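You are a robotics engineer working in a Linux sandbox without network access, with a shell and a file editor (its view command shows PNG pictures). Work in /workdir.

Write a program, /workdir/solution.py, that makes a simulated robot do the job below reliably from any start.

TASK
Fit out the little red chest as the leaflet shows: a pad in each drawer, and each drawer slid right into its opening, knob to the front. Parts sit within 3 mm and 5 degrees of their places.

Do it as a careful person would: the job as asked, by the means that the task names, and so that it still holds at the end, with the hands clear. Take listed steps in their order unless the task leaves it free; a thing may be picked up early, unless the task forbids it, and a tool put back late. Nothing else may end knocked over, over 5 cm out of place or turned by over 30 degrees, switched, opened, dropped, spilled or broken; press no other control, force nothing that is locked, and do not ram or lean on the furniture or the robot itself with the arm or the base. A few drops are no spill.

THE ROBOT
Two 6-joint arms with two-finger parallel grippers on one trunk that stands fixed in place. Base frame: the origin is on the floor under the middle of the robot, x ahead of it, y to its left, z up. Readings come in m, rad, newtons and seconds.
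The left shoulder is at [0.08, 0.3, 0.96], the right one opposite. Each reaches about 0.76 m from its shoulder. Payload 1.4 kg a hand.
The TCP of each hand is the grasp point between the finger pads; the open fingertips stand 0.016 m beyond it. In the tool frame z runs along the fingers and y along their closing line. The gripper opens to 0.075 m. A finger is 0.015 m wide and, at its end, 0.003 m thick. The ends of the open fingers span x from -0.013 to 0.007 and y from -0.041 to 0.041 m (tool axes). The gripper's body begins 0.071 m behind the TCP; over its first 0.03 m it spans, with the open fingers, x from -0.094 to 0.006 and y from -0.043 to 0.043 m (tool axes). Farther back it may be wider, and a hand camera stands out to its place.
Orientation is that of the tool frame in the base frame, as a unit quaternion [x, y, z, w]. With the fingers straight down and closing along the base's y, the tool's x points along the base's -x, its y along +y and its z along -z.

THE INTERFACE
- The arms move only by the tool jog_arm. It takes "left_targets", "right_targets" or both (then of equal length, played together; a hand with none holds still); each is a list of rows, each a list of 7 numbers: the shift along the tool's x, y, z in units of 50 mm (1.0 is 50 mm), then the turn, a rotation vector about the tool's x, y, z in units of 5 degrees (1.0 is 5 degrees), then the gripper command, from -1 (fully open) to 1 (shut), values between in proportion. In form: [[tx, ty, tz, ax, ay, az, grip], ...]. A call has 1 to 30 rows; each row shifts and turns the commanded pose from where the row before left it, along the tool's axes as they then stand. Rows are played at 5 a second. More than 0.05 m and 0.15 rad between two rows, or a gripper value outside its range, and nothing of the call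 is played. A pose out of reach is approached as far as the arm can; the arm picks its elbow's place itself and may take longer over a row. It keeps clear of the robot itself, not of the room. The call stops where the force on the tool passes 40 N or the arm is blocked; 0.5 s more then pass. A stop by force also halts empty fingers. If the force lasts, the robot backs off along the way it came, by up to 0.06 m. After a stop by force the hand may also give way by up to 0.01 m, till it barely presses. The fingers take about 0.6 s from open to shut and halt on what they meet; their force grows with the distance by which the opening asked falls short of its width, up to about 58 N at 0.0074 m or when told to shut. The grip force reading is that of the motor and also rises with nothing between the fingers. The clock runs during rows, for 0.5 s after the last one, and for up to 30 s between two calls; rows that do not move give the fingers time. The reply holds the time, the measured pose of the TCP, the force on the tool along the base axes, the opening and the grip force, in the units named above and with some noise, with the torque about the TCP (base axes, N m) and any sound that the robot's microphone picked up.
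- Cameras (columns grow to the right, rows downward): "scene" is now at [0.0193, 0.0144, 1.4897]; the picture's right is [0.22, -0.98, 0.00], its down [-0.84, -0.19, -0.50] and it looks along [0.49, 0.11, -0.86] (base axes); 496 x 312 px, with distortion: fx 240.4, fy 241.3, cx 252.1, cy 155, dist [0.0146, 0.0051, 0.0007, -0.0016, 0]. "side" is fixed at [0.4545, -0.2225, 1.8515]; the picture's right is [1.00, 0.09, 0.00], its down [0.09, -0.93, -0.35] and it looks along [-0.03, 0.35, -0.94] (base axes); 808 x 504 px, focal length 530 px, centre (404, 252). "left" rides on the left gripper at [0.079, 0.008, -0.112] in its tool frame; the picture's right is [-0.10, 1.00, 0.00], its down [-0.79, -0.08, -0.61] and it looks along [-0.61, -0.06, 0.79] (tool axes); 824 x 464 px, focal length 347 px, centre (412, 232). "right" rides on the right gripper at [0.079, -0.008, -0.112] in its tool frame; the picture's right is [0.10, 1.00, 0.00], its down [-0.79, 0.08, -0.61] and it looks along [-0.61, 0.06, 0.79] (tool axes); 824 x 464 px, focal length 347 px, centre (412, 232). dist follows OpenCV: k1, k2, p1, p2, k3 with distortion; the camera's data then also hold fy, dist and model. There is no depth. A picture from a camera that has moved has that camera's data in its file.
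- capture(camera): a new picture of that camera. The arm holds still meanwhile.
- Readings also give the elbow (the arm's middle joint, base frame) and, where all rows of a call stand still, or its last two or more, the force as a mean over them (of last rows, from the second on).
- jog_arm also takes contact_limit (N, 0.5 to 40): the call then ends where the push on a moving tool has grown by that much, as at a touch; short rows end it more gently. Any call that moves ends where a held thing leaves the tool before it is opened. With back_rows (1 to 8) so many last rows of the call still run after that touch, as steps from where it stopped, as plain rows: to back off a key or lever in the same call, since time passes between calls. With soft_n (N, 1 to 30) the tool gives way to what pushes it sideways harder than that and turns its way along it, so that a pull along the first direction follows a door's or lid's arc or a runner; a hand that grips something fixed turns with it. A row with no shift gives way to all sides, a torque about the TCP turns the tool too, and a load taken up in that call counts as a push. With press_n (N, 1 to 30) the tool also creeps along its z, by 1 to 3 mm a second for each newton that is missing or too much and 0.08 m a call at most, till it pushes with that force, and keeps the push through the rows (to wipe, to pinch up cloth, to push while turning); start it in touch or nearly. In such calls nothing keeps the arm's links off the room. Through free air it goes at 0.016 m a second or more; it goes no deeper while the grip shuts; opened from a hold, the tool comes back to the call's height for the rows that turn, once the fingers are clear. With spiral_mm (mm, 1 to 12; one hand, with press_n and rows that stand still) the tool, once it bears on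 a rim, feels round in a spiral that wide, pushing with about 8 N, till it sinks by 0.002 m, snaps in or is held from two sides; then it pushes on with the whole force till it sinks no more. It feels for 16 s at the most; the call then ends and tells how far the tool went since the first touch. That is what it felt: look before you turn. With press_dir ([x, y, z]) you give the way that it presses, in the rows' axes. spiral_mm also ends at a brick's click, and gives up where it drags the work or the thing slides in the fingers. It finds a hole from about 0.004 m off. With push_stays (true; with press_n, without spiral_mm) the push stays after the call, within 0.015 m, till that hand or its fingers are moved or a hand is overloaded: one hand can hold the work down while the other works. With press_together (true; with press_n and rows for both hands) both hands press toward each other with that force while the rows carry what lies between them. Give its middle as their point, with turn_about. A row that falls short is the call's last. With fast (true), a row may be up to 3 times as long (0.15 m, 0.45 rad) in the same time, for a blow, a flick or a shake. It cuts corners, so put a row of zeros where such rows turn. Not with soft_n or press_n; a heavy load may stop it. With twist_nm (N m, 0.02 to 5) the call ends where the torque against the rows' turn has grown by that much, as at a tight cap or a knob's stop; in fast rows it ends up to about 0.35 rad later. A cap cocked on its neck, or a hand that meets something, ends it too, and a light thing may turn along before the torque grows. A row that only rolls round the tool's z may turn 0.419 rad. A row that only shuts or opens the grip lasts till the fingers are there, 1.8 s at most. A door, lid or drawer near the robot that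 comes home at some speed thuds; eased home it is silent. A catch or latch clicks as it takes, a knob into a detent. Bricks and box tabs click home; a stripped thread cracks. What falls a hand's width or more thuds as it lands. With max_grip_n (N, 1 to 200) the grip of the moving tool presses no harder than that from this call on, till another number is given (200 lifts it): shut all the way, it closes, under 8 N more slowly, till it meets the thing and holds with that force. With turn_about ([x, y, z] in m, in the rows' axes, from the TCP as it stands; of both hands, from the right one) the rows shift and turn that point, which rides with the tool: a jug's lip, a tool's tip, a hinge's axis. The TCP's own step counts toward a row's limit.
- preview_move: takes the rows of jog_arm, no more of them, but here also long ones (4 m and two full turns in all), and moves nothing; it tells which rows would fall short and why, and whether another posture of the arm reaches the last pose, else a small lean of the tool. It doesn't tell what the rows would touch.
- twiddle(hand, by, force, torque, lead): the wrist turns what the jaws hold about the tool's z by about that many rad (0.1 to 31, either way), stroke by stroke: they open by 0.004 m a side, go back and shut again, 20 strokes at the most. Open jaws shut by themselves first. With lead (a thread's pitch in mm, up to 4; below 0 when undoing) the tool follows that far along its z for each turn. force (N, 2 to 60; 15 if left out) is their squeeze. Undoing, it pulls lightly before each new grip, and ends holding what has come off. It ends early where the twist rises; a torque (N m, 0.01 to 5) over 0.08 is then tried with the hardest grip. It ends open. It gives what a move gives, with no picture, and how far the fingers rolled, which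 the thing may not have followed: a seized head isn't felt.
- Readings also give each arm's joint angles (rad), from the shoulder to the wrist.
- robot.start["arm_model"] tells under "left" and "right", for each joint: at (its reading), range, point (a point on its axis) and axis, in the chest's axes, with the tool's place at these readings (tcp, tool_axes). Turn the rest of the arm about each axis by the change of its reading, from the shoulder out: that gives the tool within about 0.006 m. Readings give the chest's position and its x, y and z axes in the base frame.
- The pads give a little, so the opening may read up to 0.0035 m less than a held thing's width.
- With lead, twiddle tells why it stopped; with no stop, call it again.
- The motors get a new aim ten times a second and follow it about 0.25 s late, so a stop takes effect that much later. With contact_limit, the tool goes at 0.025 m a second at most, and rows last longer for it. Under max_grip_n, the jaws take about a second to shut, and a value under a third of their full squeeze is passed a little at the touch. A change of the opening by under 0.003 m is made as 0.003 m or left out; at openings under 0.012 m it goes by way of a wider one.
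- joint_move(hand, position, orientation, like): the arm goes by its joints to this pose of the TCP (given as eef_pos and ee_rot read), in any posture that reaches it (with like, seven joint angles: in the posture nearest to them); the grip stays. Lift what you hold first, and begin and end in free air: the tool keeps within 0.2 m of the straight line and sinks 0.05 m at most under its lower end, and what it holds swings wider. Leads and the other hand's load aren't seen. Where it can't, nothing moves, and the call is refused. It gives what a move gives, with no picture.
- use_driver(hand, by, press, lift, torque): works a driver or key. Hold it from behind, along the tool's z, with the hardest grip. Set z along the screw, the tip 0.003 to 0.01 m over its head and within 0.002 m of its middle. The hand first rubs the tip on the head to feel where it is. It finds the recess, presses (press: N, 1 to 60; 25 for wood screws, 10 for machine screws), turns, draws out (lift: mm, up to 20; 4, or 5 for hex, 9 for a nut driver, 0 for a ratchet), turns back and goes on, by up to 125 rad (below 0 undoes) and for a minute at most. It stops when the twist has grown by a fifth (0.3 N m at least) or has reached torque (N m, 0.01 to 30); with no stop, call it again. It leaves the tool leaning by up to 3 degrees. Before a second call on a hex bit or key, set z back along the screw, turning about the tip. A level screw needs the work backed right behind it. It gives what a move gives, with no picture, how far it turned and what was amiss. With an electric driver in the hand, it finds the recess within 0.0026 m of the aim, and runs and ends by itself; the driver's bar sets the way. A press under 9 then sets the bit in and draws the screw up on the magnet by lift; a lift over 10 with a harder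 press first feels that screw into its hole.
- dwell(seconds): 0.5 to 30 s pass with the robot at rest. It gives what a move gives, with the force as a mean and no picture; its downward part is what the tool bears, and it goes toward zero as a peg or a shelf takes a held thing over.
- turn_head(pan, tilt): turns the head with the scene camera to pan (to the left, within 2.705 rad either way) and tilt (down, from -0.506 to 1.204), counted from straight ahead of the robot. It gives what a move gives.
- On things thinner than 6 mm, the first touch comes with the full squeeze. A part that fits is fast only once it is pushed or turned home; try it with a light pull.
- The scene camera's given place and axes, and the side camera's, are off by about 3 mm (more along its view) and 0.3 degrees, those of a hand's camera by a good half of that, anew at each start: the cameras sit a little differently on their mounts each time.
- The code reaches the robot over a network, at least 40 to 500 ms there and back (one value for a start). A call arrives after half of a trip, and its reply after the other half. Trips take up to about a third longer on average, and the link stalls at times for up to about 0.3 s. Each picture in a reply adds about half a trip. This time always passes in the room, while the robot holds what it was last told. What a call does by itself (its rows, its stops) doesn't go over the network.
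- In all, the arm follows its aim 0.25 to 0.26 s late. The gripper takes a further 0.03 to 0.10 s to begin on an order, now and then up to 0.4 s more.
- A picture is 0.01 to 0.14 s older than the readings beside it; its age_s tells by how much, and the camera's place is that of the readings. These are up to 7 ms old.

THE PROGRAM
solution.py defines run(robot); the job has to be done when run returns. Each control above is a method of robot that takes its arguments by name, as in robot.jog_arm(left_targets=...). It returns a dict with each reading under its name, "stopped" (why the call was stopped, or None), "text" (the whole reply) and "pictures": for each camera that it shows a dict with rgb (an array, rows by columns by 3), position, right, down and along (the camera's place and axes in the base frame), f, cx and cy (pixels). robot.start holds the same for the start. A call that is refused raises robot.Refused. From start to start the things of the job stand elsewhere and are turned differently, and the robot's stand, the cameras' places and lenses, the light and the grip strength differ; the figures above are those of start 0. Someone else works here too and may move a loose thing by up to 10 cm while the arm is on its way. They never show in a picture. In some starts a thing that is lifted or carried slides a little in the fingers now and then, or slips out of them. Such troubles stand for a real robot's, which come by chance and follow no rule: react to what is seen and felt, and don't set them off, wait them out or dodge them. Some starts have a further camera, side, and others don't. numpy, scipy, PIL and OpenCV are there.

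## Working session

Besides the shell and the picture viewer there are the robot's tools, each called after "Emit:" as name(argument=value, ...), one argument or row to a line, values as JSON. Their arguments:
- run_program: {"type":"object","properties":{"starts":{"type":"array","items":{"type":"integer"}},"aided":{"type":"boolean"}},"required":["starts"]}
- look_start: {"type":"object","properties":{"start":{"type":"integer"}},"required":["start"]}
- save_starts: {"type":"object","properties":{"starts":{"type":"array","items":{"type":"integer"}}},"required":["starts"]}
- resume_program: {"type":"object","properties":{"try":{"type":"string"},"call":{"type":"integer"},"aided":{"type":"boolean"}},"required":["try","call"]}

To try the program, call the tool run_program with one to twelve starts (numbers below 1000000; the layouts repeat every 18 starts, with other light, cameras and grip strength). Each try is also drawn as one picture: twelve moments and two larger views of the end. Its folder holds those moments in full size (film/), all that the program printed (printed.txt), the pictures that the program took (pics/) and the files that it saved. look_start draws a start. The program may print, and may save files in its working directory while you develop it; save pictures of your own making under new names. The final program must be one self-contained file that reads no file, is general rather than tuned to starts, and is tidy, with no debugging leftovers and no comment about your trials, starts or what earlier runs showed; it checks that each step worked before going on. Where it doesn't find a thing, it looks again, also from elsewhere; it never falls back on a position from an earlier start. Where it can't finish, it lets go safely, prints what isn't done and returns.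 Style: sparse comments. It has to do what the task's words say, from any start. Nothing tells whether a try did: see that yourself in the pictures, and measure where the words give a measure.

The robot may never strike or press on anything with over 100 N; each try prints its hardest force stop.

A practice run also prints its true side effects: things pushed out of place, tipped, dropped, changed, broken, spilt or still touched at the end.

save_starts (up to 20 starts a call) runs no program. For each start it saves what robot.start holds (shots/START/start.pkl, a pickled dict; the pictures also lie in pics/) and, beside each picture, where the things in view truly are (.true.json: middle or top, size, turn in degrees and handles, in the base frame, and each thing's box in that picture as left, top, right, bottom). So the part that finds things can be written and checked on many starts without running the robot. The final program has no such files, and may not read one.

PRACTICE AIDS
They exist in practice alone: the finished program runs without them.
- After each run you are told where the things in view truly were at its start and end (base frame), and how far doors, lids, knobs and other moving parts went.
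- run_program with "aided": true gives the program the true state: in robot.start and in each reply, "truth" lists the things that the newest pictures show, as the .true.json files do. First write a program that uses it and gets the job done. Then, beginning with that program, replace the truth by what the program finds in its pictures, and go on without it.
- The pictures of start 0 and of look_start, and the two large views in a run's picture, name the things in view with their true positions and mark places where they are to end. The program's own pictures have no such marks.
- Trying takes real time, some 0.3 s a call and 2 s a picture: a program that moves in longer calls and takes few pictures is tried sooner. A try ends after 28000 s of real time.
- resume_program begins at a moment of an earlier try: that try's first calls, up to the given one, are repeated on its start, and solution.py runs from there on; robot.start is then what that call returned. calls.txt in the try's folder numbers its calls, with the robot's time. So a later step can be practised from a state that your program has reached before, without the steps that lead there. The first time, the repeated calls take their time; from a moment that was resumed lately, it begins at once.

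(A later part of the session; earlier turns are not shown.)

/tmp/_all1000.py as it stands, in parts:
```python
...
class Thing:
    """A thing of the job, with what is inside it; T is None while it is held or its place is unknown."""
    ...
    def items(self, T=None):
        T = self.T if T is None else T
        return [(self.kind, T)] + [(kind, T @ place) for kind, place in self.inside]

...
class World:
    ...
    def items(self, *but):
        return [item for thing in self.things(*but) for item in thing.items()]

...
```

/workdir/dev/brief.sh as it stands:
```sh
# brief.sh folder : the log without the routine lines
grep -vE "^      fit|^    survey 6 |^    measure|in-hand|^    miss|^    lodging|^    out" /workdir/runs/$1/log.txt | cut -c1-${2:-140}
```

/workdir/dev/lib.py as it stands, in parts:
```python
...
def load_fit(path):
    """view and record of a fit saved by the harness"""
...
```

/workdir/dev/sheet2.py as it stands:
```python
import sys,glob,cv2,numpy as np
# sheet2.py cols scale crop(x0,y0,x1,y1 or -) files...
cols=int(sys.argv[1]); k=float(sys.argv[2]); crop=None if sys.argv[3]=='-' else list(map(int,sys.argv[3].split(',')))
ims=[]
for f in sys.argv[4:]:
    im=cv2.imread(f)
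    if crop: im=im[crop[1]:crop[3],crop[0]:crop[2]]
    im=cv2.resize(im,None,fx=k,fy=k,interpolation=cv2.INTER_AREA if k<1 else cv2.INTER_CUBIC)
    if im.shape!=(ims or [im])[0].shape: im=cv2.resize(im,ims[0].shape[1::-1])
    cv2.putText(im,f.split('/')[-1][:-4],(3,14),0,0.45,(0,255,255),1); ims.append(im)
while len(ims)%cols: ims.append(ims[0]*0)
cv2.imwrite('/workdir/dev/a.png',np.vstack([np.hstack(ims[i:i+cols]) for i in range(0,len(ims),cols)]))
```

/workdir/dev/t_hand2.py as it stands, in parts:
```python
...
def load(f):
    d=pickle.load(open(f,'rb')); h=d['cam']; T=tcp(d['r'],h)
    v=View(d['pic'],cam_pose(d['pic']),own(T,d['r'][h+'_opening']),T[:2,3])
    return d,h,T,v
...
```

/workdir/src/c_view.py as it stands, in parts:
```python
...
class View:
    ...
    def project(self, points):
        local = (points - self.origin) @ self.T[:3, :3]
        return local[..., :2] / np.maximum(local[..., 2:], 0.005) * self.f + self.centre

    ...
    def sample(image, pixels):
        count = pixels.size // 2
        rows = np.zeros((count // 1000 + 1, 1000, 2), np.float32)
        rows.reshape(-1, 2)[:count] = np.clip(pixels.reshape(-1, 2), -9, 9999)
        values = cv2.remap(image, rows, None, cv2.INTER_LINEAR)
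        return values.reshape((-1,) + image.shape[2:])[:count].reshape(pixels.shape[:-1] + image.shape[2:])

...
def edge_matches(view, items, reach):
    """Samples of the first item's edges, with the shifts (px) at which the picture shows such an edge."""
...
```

```bash
cd /workdir/runs; head -75 018_start14/log.txt | cut -c1-150; echo; sed -n '10,20p' 018_start4/log.txt | cut -c1-150;  head -9 018_start4/log.txt | grep black; echo; bash ../dev/brief.sh 018_start7 | head -30
```

```text
    survey 6 chest None > (519,-70,-3) | chest(515,-66,-1 z45)
    survey 6 teal None > (393,-366,-31) | drawer(393,-366,-30 z15)
    survey 6 yellow None > (366,23,-65) | drawer(365,27,-66 z15)
    survey 6 pink None > (340,-127,-110) | drawer(339,-127,-110 z15)
    survey 6 purple None > (374,174,-44) | drawer(373,175,-43 z15)
    survey 6 black None > (447,-246,93) | brooch(446,-244,-86 z11)
    survey 6 black None > (552,38,65) | brooch(549,40,-115 z11)
    survey 6 cream None > (517,139,86) | ring(515,140,-93 z11)
    survey 6 cream None > (569,-174,100) | ring(568,-173,-80 z11)
   6 find_front 
    measure 9 chest [0.29 0.75 0.19] (519,-70,177) > (459,-83,179) | chest(466,-81,-3 z45)
   !! find_front the chest part has moved
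    survey 13 chest (459,-83,179) > (469,-82,177) | chest(466,-81,-3 z45)
  13 find_front 
    measure 15 chest [0.14 0.31 0.04] (469,-82,-3) > (443,-125,86) | chest(466,-81,-3 z45)
   !! find_front the chest part has moved
    survey 19 chest (443,-125,86) > (469,-82,-3) | chest(466,-81,-3 z45)
  19 find_front 
    measure 21 chest [0.68 0.68 0.46] (469,-82,177) > (468,-82,177) | chest(466,-81,-3 z45)
    contrast 1.0062164 24 20
    measure 21 chest [0.68 0.68 0.46] (468,-82,-3) > (468,-82,-3) | chest(466,-81,-3 z45)
  25 pick right black (447,-246,93) g7
    measure 28 black [0.5  0.49 0.19] (447,-246,93) > (447,-245,93) | brooch(446,-244,-86 z11)
      fit 36 ('black', 0.0318) 0.29 moved 0.7 0.7 -0.7 / 0.7 0.0 0.0
      fit 36 ('black', 0.0318) 0.31 moved 0.8 1.4 -0.6 / 0.5 0.0 0.2
  36 fill right teal (393,-366,-31)
    measure 39 teal [0.8  0.8  0.31] (393,-366,-31) > (392,-370,-31) | drawer(393,-366,-30 z15)
      fit 39 ('black', 0.0318) 0.27 moved 0.0 0.1 -0.0 / 0.2 0.0 0.1
      fit 39 ('black', 0.0318) 0.28 moved 0.1 0.2 0.0 / 0.4 0.0 0.2
      in-hand error [-0.3  1.   1.4] tilt est 12 true 12
      fit 41 ('black', 0.0318) 0.18 moved 0.0 0.1 0.1 / 0.1 0.0 0.1
      fit 41 ('black', 0.0318) 0.20 moved -0.0 1.0 0.5 / -0.3 0.0 0.2
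   !! fill the black part isn't held as it should be
  42 set_down 
  44 put right (475,-427,-28)
      fit 48 ('black', 0.0318) 0.36 moved 0.0 0.1 0.1 / 0.0 0.0 0.0
      fit 48 ('black', 0.0318) 0.36 moved -0.0 0.3 0.2 / 0.1 0.0 0.0
  56 pick right black (474,-426,-28) g0
    measure 59 black [0.48 0.48 0.48] (474,-426,-28) > (472,-427,-27) | brooch(470,-425,153 z11)
      fit 69 ('black', 0.0304) 0.13 moved -0.0 -0.2 -0.1 / 0.1 -0.0 0.0
      fit 69 ('black', 0.0304) 0.32 moved 0.1 -1.4 -4.3 / -0.8 0.0 0.2
  69 fill right teal (392,-370,-31)
    measure 71 teal [0.79 0.79 0.3 ] (392,-370,-31) > (393,-369,-30) | drawer(393,-366,-30 z15)
      fit 71 ('black', 0.0304) 0.30 moved -0.0 0.1 -0.0 / -0.1 -0.0 0.0
      fit 71 ('black', 0.0304) 0.31 moved -0.0 0.2 -0.1 / -0.1 0.0 0.1
      in-hand error [-0.4 -0.5  1.6] tilt est 11 true 12
      fit 73 ('black', 0.0304) 0.29 moved -0.0 -0.0 0.0 / -0.0 -0.0 0.0
      fit 73 ('black', 0.0304) 0.30 moved -0.0 -0.5 -0.0 / 0.6 0.0 0.1
      in-hand error [-1.   1.7  1.2] tilt est 12 true 13
    measure 79 teal [0.73 0.73 0.32] (393,-369,-30) > (390,-374,-30) | drawer(389,-374,-30 z15) brooch(388,-373,150 z14)
    lodging 0.43 106 0.43 seen 1.00
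  83 pick right teal (390,-374,-30) g0
    measure 86 teal [0.74 0.74 0.23] (390,-374,-30) > (390,-374,-30) | drawer(389,-374,-30 z15) brooch(388,-373,150 z14)
    lodging 0.46 106 0.41 seen 1.00
      fit 91 teal 0.61 moved 0.7 0.9 0.5 / -0.1 0.0 -0.8
      fit 91 teal 0.62 moved 0.7 1.9 0.5 / 0.2 0.0 -1.0
  91 slide right cell 0 side 1 (468,-82,-3)
    measure 93 chest [0.74 0.42 0.74] (468,-82,-3) > (469,-79,-3) | chest(466,-81,-3 z45)
      fit 93 teal 0.63 moved -0.0 -0.0 -0.1 / -0.1 -0.0 -0.2
      fit 93 teal 0.62 moved 0.0 -0.0 -0.1 / -0.1 -0.1 -0.3
      in-hand error [-0.1  1.9 -0.3] tilt est 6 true 6
      fit 96 chest 0.71 moved 0.4 -2.7 -0.4 / -0.1 -0.2 -0.3
      fit 96 chest 0.71 moved 0.3 -3.0 -0.5 / -0.2 -0.2 -0.2
      fit 96 teal 0.65 moved 0.1 0.8 0.2 / 0.6 -0.2 -0.2
      fit 96 teal 0.66 moved 0.1 1.4 0.2 / 0.8 -0.4 -0.2
      in-hand error [-0.1  1.7  0.1] tilt est 7 true 7
      fit 102 chest 0.80 moved -0.5 0.5 0.7 / 0.0 0.0 0.1
      fit 102 chest 0.80 moved -0.5 0.5 0.7 / 0.1 0.0 0.1
      fit 102 teal 0.66 moved 0.0 0.3 -0.0 / 0.1 -0.1 -0.0
      fit 102 teal 0.66 moved 0.1 0.6 -0.0 / 0.2 -0.2 -0.1
      in-hand error [-0.1  2.5  0. ] tilt est 7 true 7
    miss [-0.4 -0.3 -0.3]
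      fit 104 chest 0.68 moved -0.5 1.3 -0.3 / 0.0 0.0 -0.4
      fit 104 chest 0.69 moved -0.3 1.6 -0.2 / 0.2 -0.0 -0.7
      fit 104 teal 0.56 moved -0.2 -0.0 0.9 / 1.2 0.2 0.1

   6 find_front 
    measure 8 chest [0.08 0.81 0.33] (462,28,65) > (481,-12,67) | chest(481,-23,66 z45)
   !! find_front the chest part has moved
    survey 12 chest (481,-12,67) > (501,-63,67) | chest(497,-56,67 z45)
    survey 12 teal (207,-175,35) > (207,-175,35) | drawer(203,-171,36 z15)
  12 find_front 
    measure 14 chest [0.69 0.69 0.07] (501,-63,67) > (503,-62,66) | chest(497,-56,67 z45)
    contrast 0.16452432 24 20
  18 pick right black (376,-311,42) g13
    measure 21 black [0.18 0.1  0.06] (376,-311,42) > (376,-311,42) | brooch(373,-305,-137 z11)
   !! pick the black part isn't where it was
    survey 6 black None > (376,-311,42) | brooch(373,-305,-137 z11)
    survey 6 black None > (650,50,21) | brooch(648,56,-155 z11)

   6 find_front 
    contrast 0.12237811 24 20
  12 pick right black (688,-311,101) g11
  27 fill right teal (380,-303,-91)
  44 push right (509,-62,93) stroke 7 x2 hand 6 > (510,-25,49)
    survey 56 chest (509,-24,49) > (516,-19,68) | chest(513,-20,70 z45)
    survey 56 cream (520,-198,68) > (541,-285,70) | ring(537,-285,71 z11)
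  56 push right (516,-19,68) stroke 7 x2 hand 1 > (532,15,25)
    survey 69 chest (531,16,26) > (541,37,55) | chest(539,36,63 z45)
  69 push left (541,37,55) stroke 7 x2 hand 22 > (565,66,12)
    survey 85 chest (562,65,14) > (566,67,46) | chest(563,65,49 z45)
  85 push left (566,67,46) stroke 7 x1 hand 19 > (578,82,24)
    survey 99 chest (577,82,23) > (589,87,33) | chest(586,85,33 z45)
  99 push left (589,87,33) stroke 7 x1 hand 6 > (603,99,12)
    survey 111 chest (603,98,9) > (612,104,18) | chest(611,100,19 z45)
end calls 141 clock 335.9 real 300
```

```bash
cd /workdir/runs; sed -n '76,200p' 018_start14/log.txt | cut -c1-150 | head -60;  python ../dev/sheet2.py 2 1 - 018_start14/v0015_chest.jpg 018_start14/v0041_sqblack.jpg 018_start4/v0021_black.jpg 018_start4/v0014_chest.jpg
```

```text
      fit 104 teal 0.57 moved -0.2 -0.1 0.9 / 1.2 0.3 0.1
      in-hand error [ 0.5  2.1 -0.4] tilt est 4 true 4
    miss [ 1.6 -3.3  1.5]
      fit 106 chest 0.69 moved -0.2 2.0 0.5 / -0.4 0.2 -0.4
      fit 106 chest 0.70 moved 0.1 2.5 0.2 / -0.5 0.2 -0.6
      fit 106 teal 0.22 moved -0.0 -0.0 0.0 / 0.1 0.1 -0.0
      fit 106 teal 0.23 moved 0.0 -0.4 0.5 / 0.5 0.1 -0.0
   !! slide the teal part isn't held as it should be
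 108 set_down 
 110 put right (443,-248,-132)
      fit 115 teal 0.62 moved -0.2 -0.2 0.5 / 0.6 0.2 0.3
      fit 115 teal 0.62 moved -0.2 -0.4 0.5 / 0.5 0.3 0.4
 123 pick right teal (443,-246,-132) g0
    measure 126 teal [0.76 0.76 0.3 ] (443,-246,-132) > (442,-244,-131) | drawer(439,-246,-131 z15) brooch(438,-246,49 z14)
    lodging 0.44 106 0.40 seen 1.00
      fit 133 teal 0.64 moved -1.0 1.2 -0.2 / -0.3 0.0 -0.0
      fit 133 teal 0.64 moved -1.0 1.8 -0.3 / -0.1 0.1 -0.0
 133 slide right cell 0 side 1 (468,-78,-4)
    measure 135 chest [0.73 0.73 0.26] (468,-78,-4) > (470,-79,-4) | chest(465,-79,-5 z45)
      fit 135 teal 0.63 moved -0.0 0.4 -0.1 / 0.1 0.0 0.1
      fit 135 teal 0.63 moved -0.1 0.6 -0.1 / 0.2 0.1 0.1
      in-hand error [-0.9  2.6  0.1] tilt est 6 true 7
      fit 138 chest 0.78 moved -1.9 -0.2 0.0 / 0.1 -0.1 -0.6
      fit 138 chest 0.77 moved -1.8 -0.1 0.2 / 0.3 -0.1 -0.7
      fit 138 teal 0.67 moved 0.1 1.0 0.2 / 0.6 -0.1 -0.1
      fit 138 teal 0.68 moved 0.1 2.0 0.1 / 0.9 -0.1 -0.0
      in-hand error [-0.   2.  -0.2] tilt est 7 true 7
      fit 144 chest 0.78 moved -1.1 1.5 0.4 / 0.4 0.1 0.6
      fit 144 chest 0.78 moved -1.4 1.3 0.3 / 0.3 0.1 1.0
      fit 144 teal 0.66 moved 0.0 0.3 -0.1 / 0.0 -0.0 -0.0
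      fit 144 teal 0.65 moved 0.0 0.9 -0.2 / 0.2 0.0 0.0
      in-hand error [-0.   2.9  0.7] tilt est 7 true 7
    miss [-0.9 -0.6 -1.2]
      fit 146 chest 0.66 moved -0.4 1.1 -0.2 / -0.1 0.0 -0.3
      fit 146 chest 0.67 moved -0.4 1.1 -0.3 / -0.2 -0.0 -0.4
      fit 146 teal 0.55 moved -0.1 -0.1 0.8 / 1.0 0.1 0.1
      fit 146 teal 0.58 moved -0.1 -0.3 0.9 / 1.1 0.2 0.1
      in-hand error [ 0.3  1.5 -0.2] tilt est 4 true 4
    miss [ 2.1 -1.1  1.3]
      fit 148 chest 0.69 moved -1.3 2.7 1.4 / -0.5 0.1 -1.5
      fit 148 chest 0.69 moved 0.2 4.6 1.0 / -0.3 -0.1 -2.8
      fit 148 teal 0.24 moved 0.0 -0.0 0.1 / 0.4 -0.0 0.0
      fit 148 teal 0.27 moved -0.0 -0.1 1.1 / 1.5 -0.1 0.0
   !! slide the teal part isn't held as it should be
 150 set_down 
 152 put right (442,-244,-131)
      fit 157 teal 0.61 moved -0.1 -0.0 1.0 / 1.4 0.0 0.2
      fit 157 teal 0.61 moved -0.1 -0.0 1.0 / 1.4 0.0 0.2
    survey 165 teal (443,-244,-131) > (439,-249,-133) | drawer(439,-246,-131 z15) brooch(438,-246,49 z14)
 165 pick right pink (340,-127,-110) g3
    measure 168 pink [0.75 0.75 0.22] (340,-127,-110) > (340,-123,-109) | drawer(339,-127,-110 z15)
      play 174 1 free lag [ -6. -14. -12.] at [ 337. -119.  766.] q3 2.20
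      fit 178 pink 0.38 moved -0.6 0.8 0.4 / -0.3 0.2 -0.1
      fit 178 pink 0.65 moved -4.8 4.1 -1.9 / 0.7 -0.1 -0.6
 178 put right (385,-361,-150)
      fit 180 pink 0.69 moved -0.0 0.1 -0.1 / 0.0 0.0 0.0
      fit 180 pink 0.69 moved -0.1 0.1 -0.1 / 0.0 0.1 0.0
    survey 188 chest (466,-74,-6) > (467,-80,-5) | chest(463,-79,-5 z45)
 188 pick right teal (439,-249,-133) g0
    measure 191 teal [0.68 0.68 0.28] (439,-249,-133) > (440,-246,-131) | drawer(439,-246,-131 z15) brooch(438,-246,49 z14)
```

View /workdir/dev/a.png

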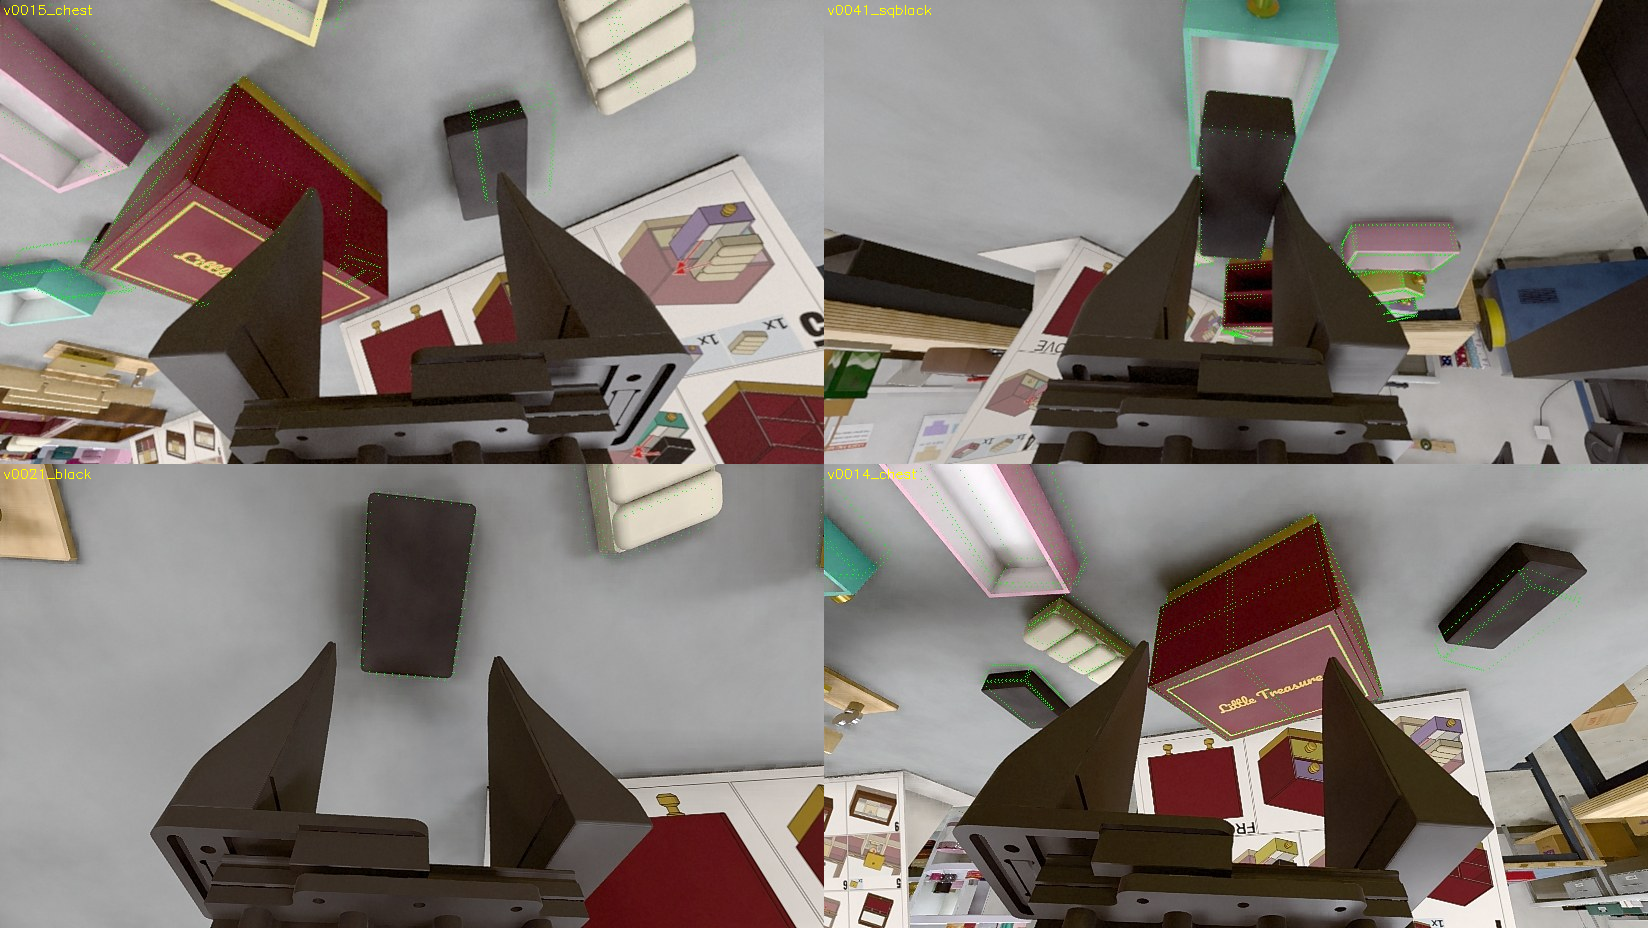

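```bash
cd /workdir/dev; cat > t_e.py <<'E'
from lib import *
ims=[]
for f in sys.argv[1:]:
    view,d=load_fit(f); t=Thing(d['kind']); t.inside=d['inside']; T=d['result'][0]; items=t.items(T)+d['others']
    p,n,sh,st=edge_matches(view,items,3); px=view.project(p); good=(st*np.exp(-0.5*(sh/0.8)**2)).sum(1)
    ins=view.sample(view.rgb,px-2.5*n); out=view.sample(view.rgb,px+2.5*n)
    print(f,len(p),'support %.2f'%d['result'][1],'best strength',np.percentile(st.max(1),(25,50,75)),'shift',np.percentile(abs(sh[:,0]),(25,50,75)),'grey',view.grey)
    dark=np.where((ins.mean(1)<out.mean(1))[:,None],ins,out); print('  dark',np.median(dark,0),'light',np.median(ins+out-dark,0))
    k=3; im=cv2.resize((np.clip(view.rgb*0.5,0,1)**.7*255).astype(np.uint8)[...,::-1],None,fx=k,fy=k,interpolation=cv2.INTER_CUBIC)
    for u,g in zip(px,good): cv2.circle(im,tuple(np.round((u+.5)*k-.5).astype(int).tolist()),2,(0,255,0) if g>0.1 else (0,0,255),-1)
    c=(px.mean(0)*k).astype(int).clip((400,350),(824*k-400,464*k-350)); ims.append(im[c[1]-350:c[1]+350,c[0]-400:c[0]+400])
while len(ims)%2: ims.append(ims[0]*0)
cv2.imwrite('a.png',np.vstack([np.hstack(ims[i:i+2]) for i in range(0,len(ims),2)]))
E
python t_e.py ../runs/018_start4/f0021_black.pkl ../runs/018_start14/f0041_sqblack.pkl ../runs/018_start14/f0106_teal.pkl $(ls ../runs/018_start14/f0*_black.pkl | sed -n 3p)
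```

```text
../runs/018_start4/f0021_black.pkl 60 support 0.18 best strength [0.01 0.03 0.05] shift [0.31 1.49 2.15] grey [112.73 112.61 109.9 ]
  dark [0.19 0.15 0.14] light [0.54 0.53 0.51]
../runs/018_start14/f0041_sqblack.pkl 57 support 0.20 best strength [0.   0.01 0.06] shift [0.1  0.49 2.3 ] grey [153.5  149.04 145.21]
  dark [0.18 0.13 0.11] light [0.59 0.54 0.26]
../runs/018_start14/f0106_teal.pkl 71 support 0.23 best strength [0.   0.03 0.09] shift [0.13 0.33 0.56] grey [151.67 145.36 141.26]
  dark [0.14 0.12 0.07] light [0.48 1.02 0.9 ]
../runs/018_start14/f0259_black.pkl 109 support 0.27 best strength [0.01 0.04 0.25] shift [0.31 1.14 2.17] grey [151.1  144.61 136.36]
  dark [0.26 0.24 0.23] light [0.33 0.3  0.3 ]
```

View /workdir/dev/a.png

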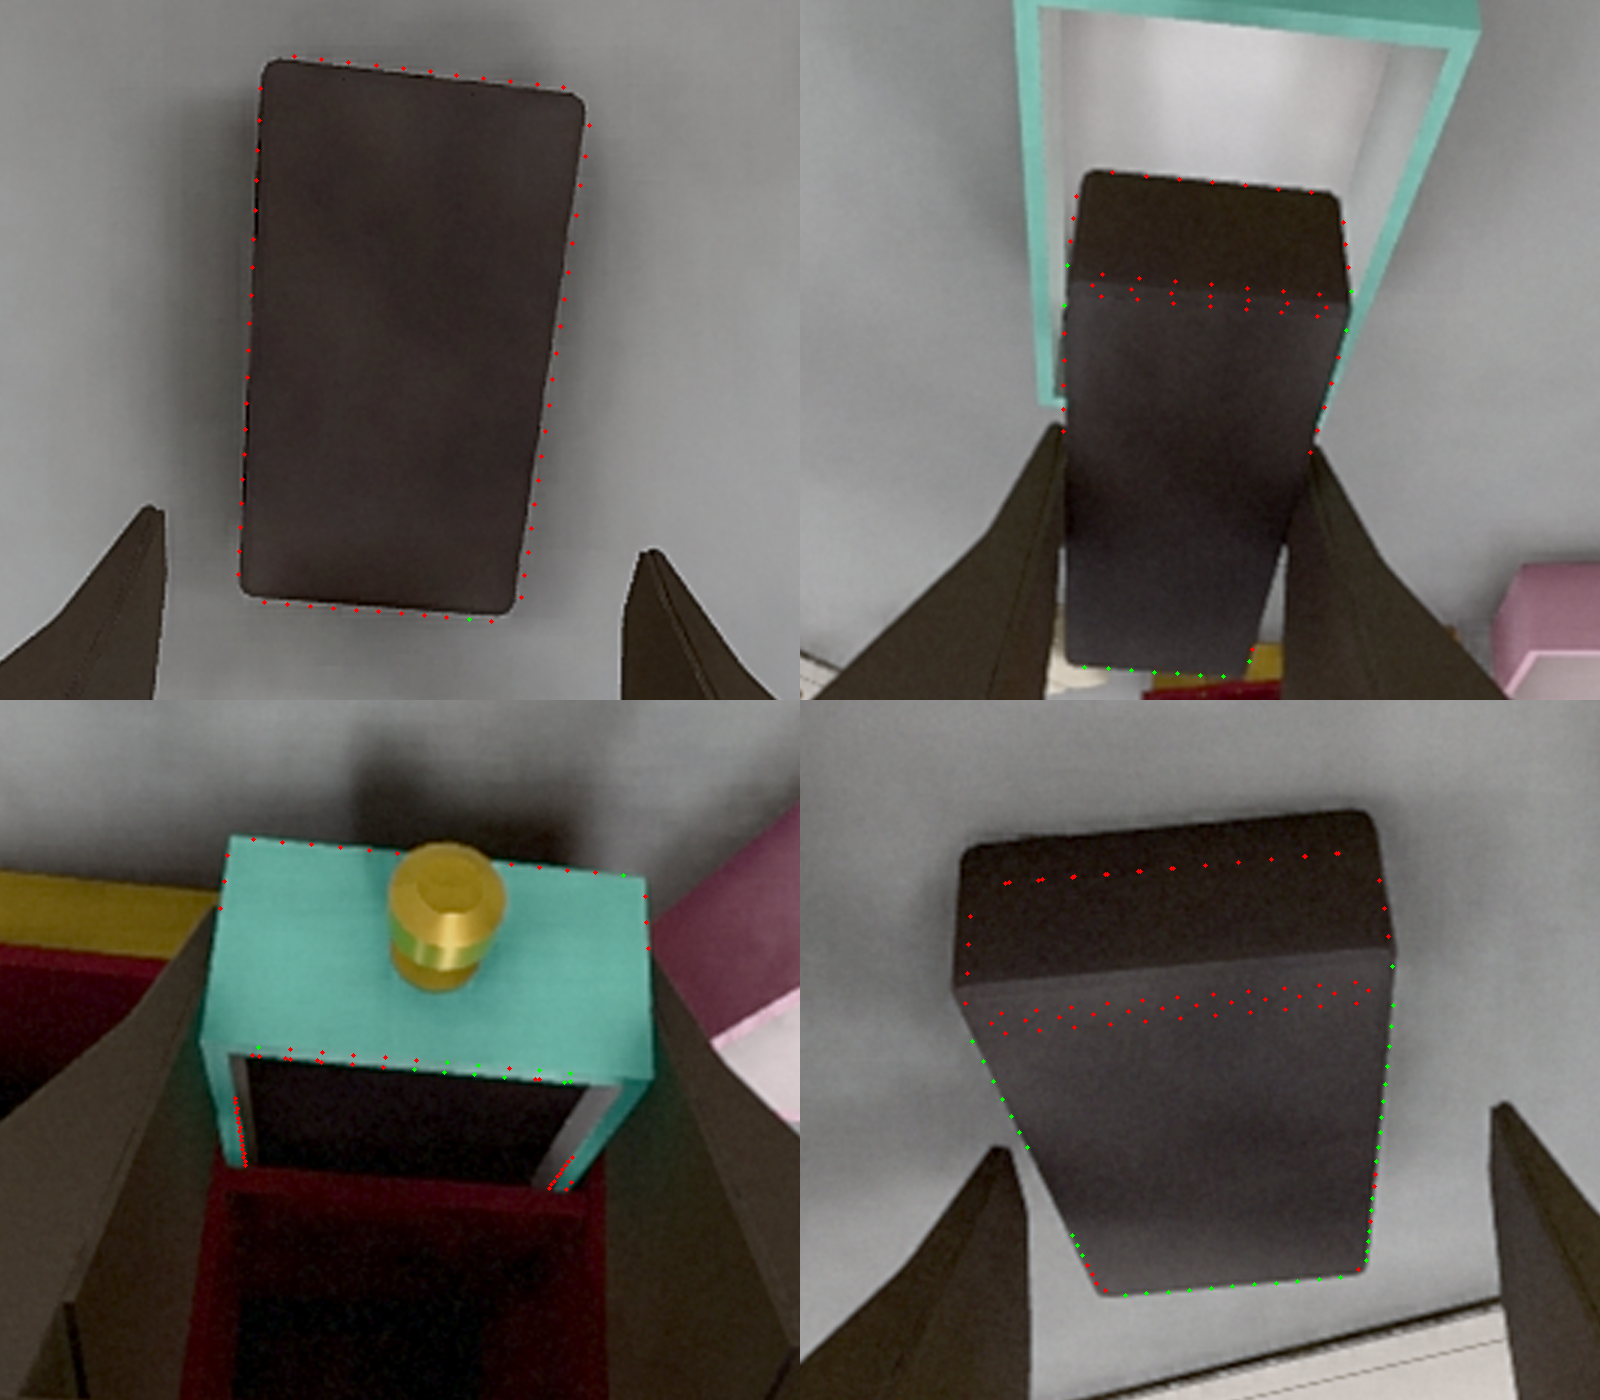

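```bash
cd /workdir/dev; cat > mkset.py <<'E'
# evaluation set: hand views with a trusted pose (from truth, via the best-fitting thing)
from lib import *
import json
K=pickle.load(open('kinds.pkl','rb'))
S=[]
for n in range(18):
  for f in sorted(glob.glob(f'../runs/00[67]_start{n}/shot*.pkl')):
    d=pickle.load(open(f,'rb'))
    if not isinstance(d,dict) or 'pic' not in d or d['pic']['rgb'].shape[0]<400: continue
    if n==0 and not S: print(f,d.keys(), [ (k,type(v)) for k,v in d.items()])
    S.append(f)
print(len(S),S[:12])
E
python mkset.py; cat t_hand2.py | head -40; ls ../runs/01[678]*/f*.pkl | wc -l
```

```text
../runs/006_start0/shot02_brooch.pkl dict_keys(['pic', 'truth', 'r', 'cam']) [('pic', <class 'dict'>), ('truth', <class 'list'>), ('r', <class 'dict'>), ('cam', <class 'str'>)]
244 ['../runs/006_start0/shot02_brooch.pkl', '../runs/006_start0/shot03_card.pkl', '../runs/006_start0/shot04_step.pkl', '../runs/006_start0/shot05_step.pkl', '../runs/006_start0/shot06_step.pkl', '../runs/006_start0/shot07_step.pkl', '../runs/006_start0/shot08_step.pkl', '../runs/006_start0/shot09_step.pkl', '../runs/006_start0/shot10_step.pkl', '../runs/006_start0/shot11_step.pkl', '../runs/006_start0/shot12_step.pkl', '../runs/006_start0/shot13_step.pkl']
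from lib import *
K=pickle.load(open('kinds.pkl','rb'))
NAME={'drawer chest case':('chest',),'card drawer':DRAWERS,'ring pad':('cream',),'brooch pad':('black',)}
def items_of(s,truth):
    out=[]
    for t in truth:
        if t['name'] in NAME:
            T=truth_pose(t); k=min([x for x in K[s] if x[0] in NAME[t['name']]],key=lambda x:gap(x[1],T)[0]+0.1*gap(x[1],T)[1])[0]; out.append((k,T))
    return out
def load(f):
    d=pickle.load(open(f,'rb')); h=d['cam']; T=tcp(d['r'],h)
    v=View(d['pic'],cam_pose(d['pic']),own(T,d['r'][h+'_opening']),T[:2,3])
    return d,h,T,v
if __name__=='__main__':
  ims=[]
  for s in map(int,sys.argv[1:]):
    for f in sorted(glob.glob(f'../runs/00[67]_start{s}/shot*_[crb]*.pkl')):
        d,h,T,v=load(f); items=items_of(s,d['truth']); res=[]; o=''; t0=time.time()
        items.sort(key=lambda x:np.linalg.norm(x[1][:3,3]-T[:3,3]))
        for k,G in items:
            if np.linalg.norm(G[:2,3]-T[:2,3])>0.2: continue
            st=np.arange(-0.036,0.037,0.006)
            R=search(v,k,grid(st+G[0,3],st+G[1,3]),v.open,1)
            if not R or R[0][0]<0.4: o+=f' | {k} none'; continue
            S=R[0][1]
            if k not in DRAWERS and abs(wrap(yaw_of(S)-yaw_of(G)))>1.6: S=S@pose(rz(np.pi))
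            F,sup=fit(v,k,S,res); res.append((k,F)); E=F@inv(G)
            o+=f' | {k} {R[0][0]:.2f} {sup:.2f} d{(F[:3,3]-G[:3,3])*1000} r{np.degrees(rotvec(E[:3,:3]))}'
        np.set_printoptions(precision=1)
        print(s,f.split('/')[-1][4:6],h[0],'%.1fs'%(time.time()-t0),o)
        ims.append(draw(v,res)[::-1,::-1])
  while len(ims)%2: ims.append(ims[0]*0)
  cv2.imwrite('a.png',np.vstack([np.hstack(ims[i:i+2]) for i in range(0,min(len(ims),8),2)]))
377
```

```bash
cd /workdir; ls; wc -l src/*.py dev/*.py
```

```text
dev
pics
runs
shots
solution.py
src
start0
   100 src/a_geometry.py
   111 src/b_shapes.py
   341 src/c_view.py
   237 src/d_arm.py
   141 src/e_world.py
   111 src/f_motions.py
   193 src/g_observer.py
   199 src/h_handler.py
   347 src/i_fitter.py
    10 dev/chk.py
    28 dev/dims0.py
     9 dev/ed.py
    17 dev/fing.py
   114 dev/harness.py
    46 dev/kin.py
    26 dev/layouts.py
    33 dev/lib.py
    12 dev/mkset.py
    58 dev/mot.py
    14 dev/sheet.py
    12 dev/sheet2.py
    10 dev/summ.py
     6 dev/t1.py
    34 dev/t_cal.py
    18 dev/t_cal2.py
    21 dev/t_dbg.py
    10 dev/t_dbg2.py
    13 dev/t_e.py
    20 dev/t_fit.py
    15 dev/t_fric.py
     9 dev/t_grey.py
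    11 dev/t_grey2.py
    22 dev/t_hand.py
    33 dev/t_hand2.py
    19 dev/t_kal.py
     5 dev/t_lodge.py
    42 dev/t_plan.py
    20 dev/t_scene.py
     5 dev/t_sq.py
    13 dev/t_step.py
    12 dev/zoom.py
  2497 total
```

```bash
cd /workdir; cat src/a_geometry.py src/b_shapes.py
```

```text
"""Fits out the drawer chest: a pad into each drawer, each drawer into its opening.

The head camera maps the table. A hand camera measures each part against its known shape just
before it is handled, so that the arm's own errors drop out. The chest is pushed round if its
front can't be reached. Frames of things: origin under the middle, y from front to back, z up.
"""
import contextlib
import functools
import itertools

import cv2
import numpy as np
from scipy.spatial import cKDTree
from scipy.spatial.transform import Rotation

TABLE = 0.74
SIDE = {"left": 1.0, "right": -1.0}
UP = np.array([0.0, 0.0, 1.0])


# ---------------------------------------------------------------- poses

def pose(R=np.eye(3), p=(0.0, 0.0, 0.0)):
    T = np.zeros(np.broadcast_shapes(np.shape(R)[:-2], np.shape(p)[:-1]) + (4, 4))
    T[..., :3, :3], T[..., :3, 3], T[..., 3, 3] = R, p, 1
    return T


def shift(x=0.0, y=0.0, z=0.0):
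    return pose(p=np.stack(np.broadcast_arrays(x, y, z), -1))


def about(axis, angle):
    T = pose(p=np.zeros(np.shape(angle) + (3,)))
    i, j = (axis + 1) % 3, (axis + 2) % 3
    T[..., i, i] = T[..., j, j] = np.cos(angle)
    T[..., j, i], T[..., i, j] = np.sin(angle), -np.sin(angle)
    return T


rx, ry, rz = (functools.partial(about, axis) for axis in range(3))


def inv(T):
    R = np.swapaxes(T[..., :3, :3], -1, -2)
    return pose(R, -(R @ T[..., :3, 3:])[..., 0])


def apply(T, points):
    return np.asarray(points) @ np.swapaxes(T[..., :3, :3], -1, -2) + T[..., None, :3, 3]


def rotvec(T):
    return Rotation.from_matrix(T[..., :3, :3]).as_rotvec()


def from_vector(v):
    return pose(Rotation.from_rotvec(v[3:]).as_matrix(), v[:3])


def to_vector(T):
    return np.concatenate([T[..., :3, 3], rotvec(T)], -1)


def on_table(x, y, yaw):
    return shift(x, y, TABLE) @ rz(yaw)


def yaw_of(T):
    return np.arctan2(T[..., 1, 0] - T[..., 0, 1], T[..., 0, 0] + T[..., 1, 1])


def flat(T):
    return on_table(T[0, 3], T[1, 3], yaw_of(T))


def turned(T):
    return T @ rz(np.pi)


def raised(T, height):
    return shift(z=height) @ T


def facing(T, like):
    return turned(T) if T[:3, 1] @ like[:3, 1] < 0 else T


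def wrap(a):
    return (a + np.pi) % (2 * np.pi) - np.pi


def gap(A, B):
    """Distance and angle between two poses."""
    cos = ((A[..., :3, :3] * B[..., :3, :3]).sum((-1, -2)) - 1) / 2
    return np.linalg.norm(A[..., :3, 3] - B[..., :3, 3], axis=-1), np.arccos(np.clip(cos, -1, 1))


def grid(*axes):
    return np.stack(np.meshgrid(*axes, indexing="ij"), -1).reshape(-1, len(axes))

# ---------------------------------------------------------------- shapes

# Colours of top and side faces, relative to the grey of the table top.
COLOURS = {
    "red": ((0.94, 0.56, 0.59), (0.36, 0.03, 0.06)), "gold": ((1.5, 1.2, 0.55), (0.62, 0.47, 0.06)),
    "teal": ((0.9, 1.43, 1.33), (0.28, 0.68, 0.58)), "yellow": ((1.6, 1.52, 1.04), (0.79, 0.7, 0.26)),
    "pink": ((1.72, 1.31, 1.46), (0.84, 0.5, 0.58)), "purple": ((1.4, 1.27, 1.58), (0.63, 0.5, 0.68)),
    "cream": ((1.52, 1.45, 1.3), (0.84, 0.77, 0.66)), "black": ((0.32, 0.31, 0.33), (0.09, 0.08, 0.08)),
    "lining": ((1.35, 1.33, 1.33), (1.16, 1.13, 1.1)),
}
# The leaflet's order: lower left, lower right, upper left, upper right.
DRAWERS = ("teal", "yellow", "pink", "purple")
PADS = ("black", "black", "cream", "cream")
CELL_X, CELL_Z, CELL_HALF, CELL_HEIGHT = 0.03075, (0.020, 0.0555), 0.02875, 0.0315
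FRONT = -0.047


class Shape:
    """A thing made of coloured boxes (colour, x0, x1, y0, y1, z0, z1 in mm)."""

    def __init__(self, half, height, boxes):
        self.half, self.height, self.boxes = np.array(half), height, boxes
        self.colour = np.array([COLOURS[b[0]] for b in boxes])
        limits = np.array([b[1:] for b in boxes]).reshape(-1, 3, 2) / 1000
        self.lo, self.hi = limits.min(2), limits.max(2)
        points, along = [], []
        for box, lo, hi in zip(boxes, self.lo, self.hi):
            for axis in np.flatnonzero(hi - lo > 0.0135):
                spans = list(zip(lo, hi))
                spans[axis] = np.linspace(lo[axis] + 0.003, hi[axis] - 0.003,
                                          int((hi - lo)[axis] / 0.004))
                points.append(grid(*spans))
                along.append(np.tile(np.eye(3)[axis], (len(points[-1]), 1)))
        edges = np.hstack([np.vstack(points), np.vstack(along)])
        edges = edges[np.unique(np.round(edges / 0.001), axis=0, return_index=True)[1]]
        self.edge, self.edge_along = edges[:, :3], edges[:, 3:]


def chest_shape():
    boxes = [("gold", -60.5, 60.5, -44, 44, 0, 16), ("red", -63.5, 63.5, 43, 47, 16, 91)]
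    boxes += [("red", x - 2, x + 2, -47, 47, 16, 91) for x in (-61.5, 0, 61.5)]
    boxes += [("red", -63.5, 63.5, -47, 47, z, z + 4) for z in (16, 51.5, 87)]
    for s in (-1, 1):
        boxes += [("gold", s * 53.8, s * 55.2, -39.2, 39.2, 90, 91.1),
                  ("gold", -55.2, 55.2, s * 37.8, s * 39.2, 90, 91.1)]
    return Shape((0.0635, 0.047), 0.091, boxes)


def drawer_shape(colour):
    boxes = [("lining", -25, 25, -42, 42, 1, 3), (colour, -28, 28, -45, 45, 0, 1),
             ("gold", -5.5, 5.5, -60, -54, 9.5, 20.5), ("gold", -3, 3, -54, -45, 12, 18)]
    for s in (-1, 1):
        boxes += [(colour, s * 25.1, s * 28, -45, 45, 0, 30),
                  (colour, -28, 28, s * 42.1, s * 45, 0, 30),
                  ("lining", s * 25, s * 25.1, -42, 42, 3, 29.9),
                  ("lining", -25, 25, s * 42, s * 42.1, 3, 29.9)]
    return Shape((0.028, 0.045), 0.030, boxes)


def pad_shape(colour, width=None):
    if colour == "black":
        boxes = [(-24.2, 24.2, -39.4, 39.4, 1.6, 20.2), (-22.6, 22.6, -41, 41, 1.6, 20.2),
                 (-22.6, 22.6, -39.4, 39.4, 0, 21.8)]
    else:
        boxes = [(-24.5, 24.5, -40.5, 40.5, 0, 13), (-23.5, 23.5, -41.5, 41.5, 0, 13)]
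        boxes += [(-23, 23, y - 8.9, y + 8.9, 13, 20.5) for y in (-31.1, -10.4, 10.4, 31.1)]
    squeeze = 500 * width / boxes[0][1] if width else 1.0
    return Shape((0.0245, 0.0415), 0.022, [(colour, a * squeeze, b * squeeze, *rest) for a, b, *rest in boxes])


class Shapes(dict):
    """Shapes by kind. The pads are foam: (colour, width) is one that is squeezed to that width."""

    def __missing__(self, kind):
        return self.setdefault(kind, pad_shape(*kind))


SHAPES = Shapes(chest=chest_shape(), **{c: drawer_shape(c) for c in DRAWERS}, **{c: pad_shape(c) for c in PADS})


def cast(origin, rays, items):
    """Distance and expected colour along rays, for items given as (kind, pose)."""
    depth = np.full(len(rays), np.inf)
    colour = np.ones((len(rays), 3))
    for kind, T in items:
        shape = SHAPES[kind]
        o = apply(inv(T), origin)[0]
        d = rays @ T[:3, :3] + 1e-12
        a, b = (shape.lo.min(0) - o) / d, (shape.hi.max(0) - o) / d
        near = np.flatnonzero(np.minimum(a, b).max(1) < np.maximum(a, b).min(1))
        d = d[near]
        a, b = (shape.lo - o) / d[:, None], (shape.hi - o) / d[:, None]
        enter = np.minimum(a, b)
        t = enter.max(2)
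        t[(t > np.maximum(a, b).min(2)) | (t < 0)] = np.inf
        box = t.argmin(1)
        t = t.min(1)
        hit = np.flatnonzero(t < depth[near])
        axis = enter[hit, box[hit]].argmax(1)
        lit = np.clip(-np.sign(d[hit, axis]) * T[2, axis], 0, 1)[:, None] ** 2
        shade = np.ones(len(hit))
        if kind == "chest":
            p = o + t[hit, None] * d[hit]
            inside = (abs(p[:, 0]) < 0.06) & (abs(p[:, 1]) < 0.0469) & (abs(p[:, 2] - 0.0535) < 0.034)
            shade[inside] = (0.6 + 0.2 * lit[inside, 0]) * np.exp((FRONT - p[inside, 1]) / 0.04)
            lit[inside] = 0
        top, side = shape.colour[box[hit]].transpose(1, 0, 2)
        depth[near[hit]] = t[hit]
        colour[near[hit]] = (lit * top + (1 - lit) * side) * shade[:, None]
    return depth, colour
```

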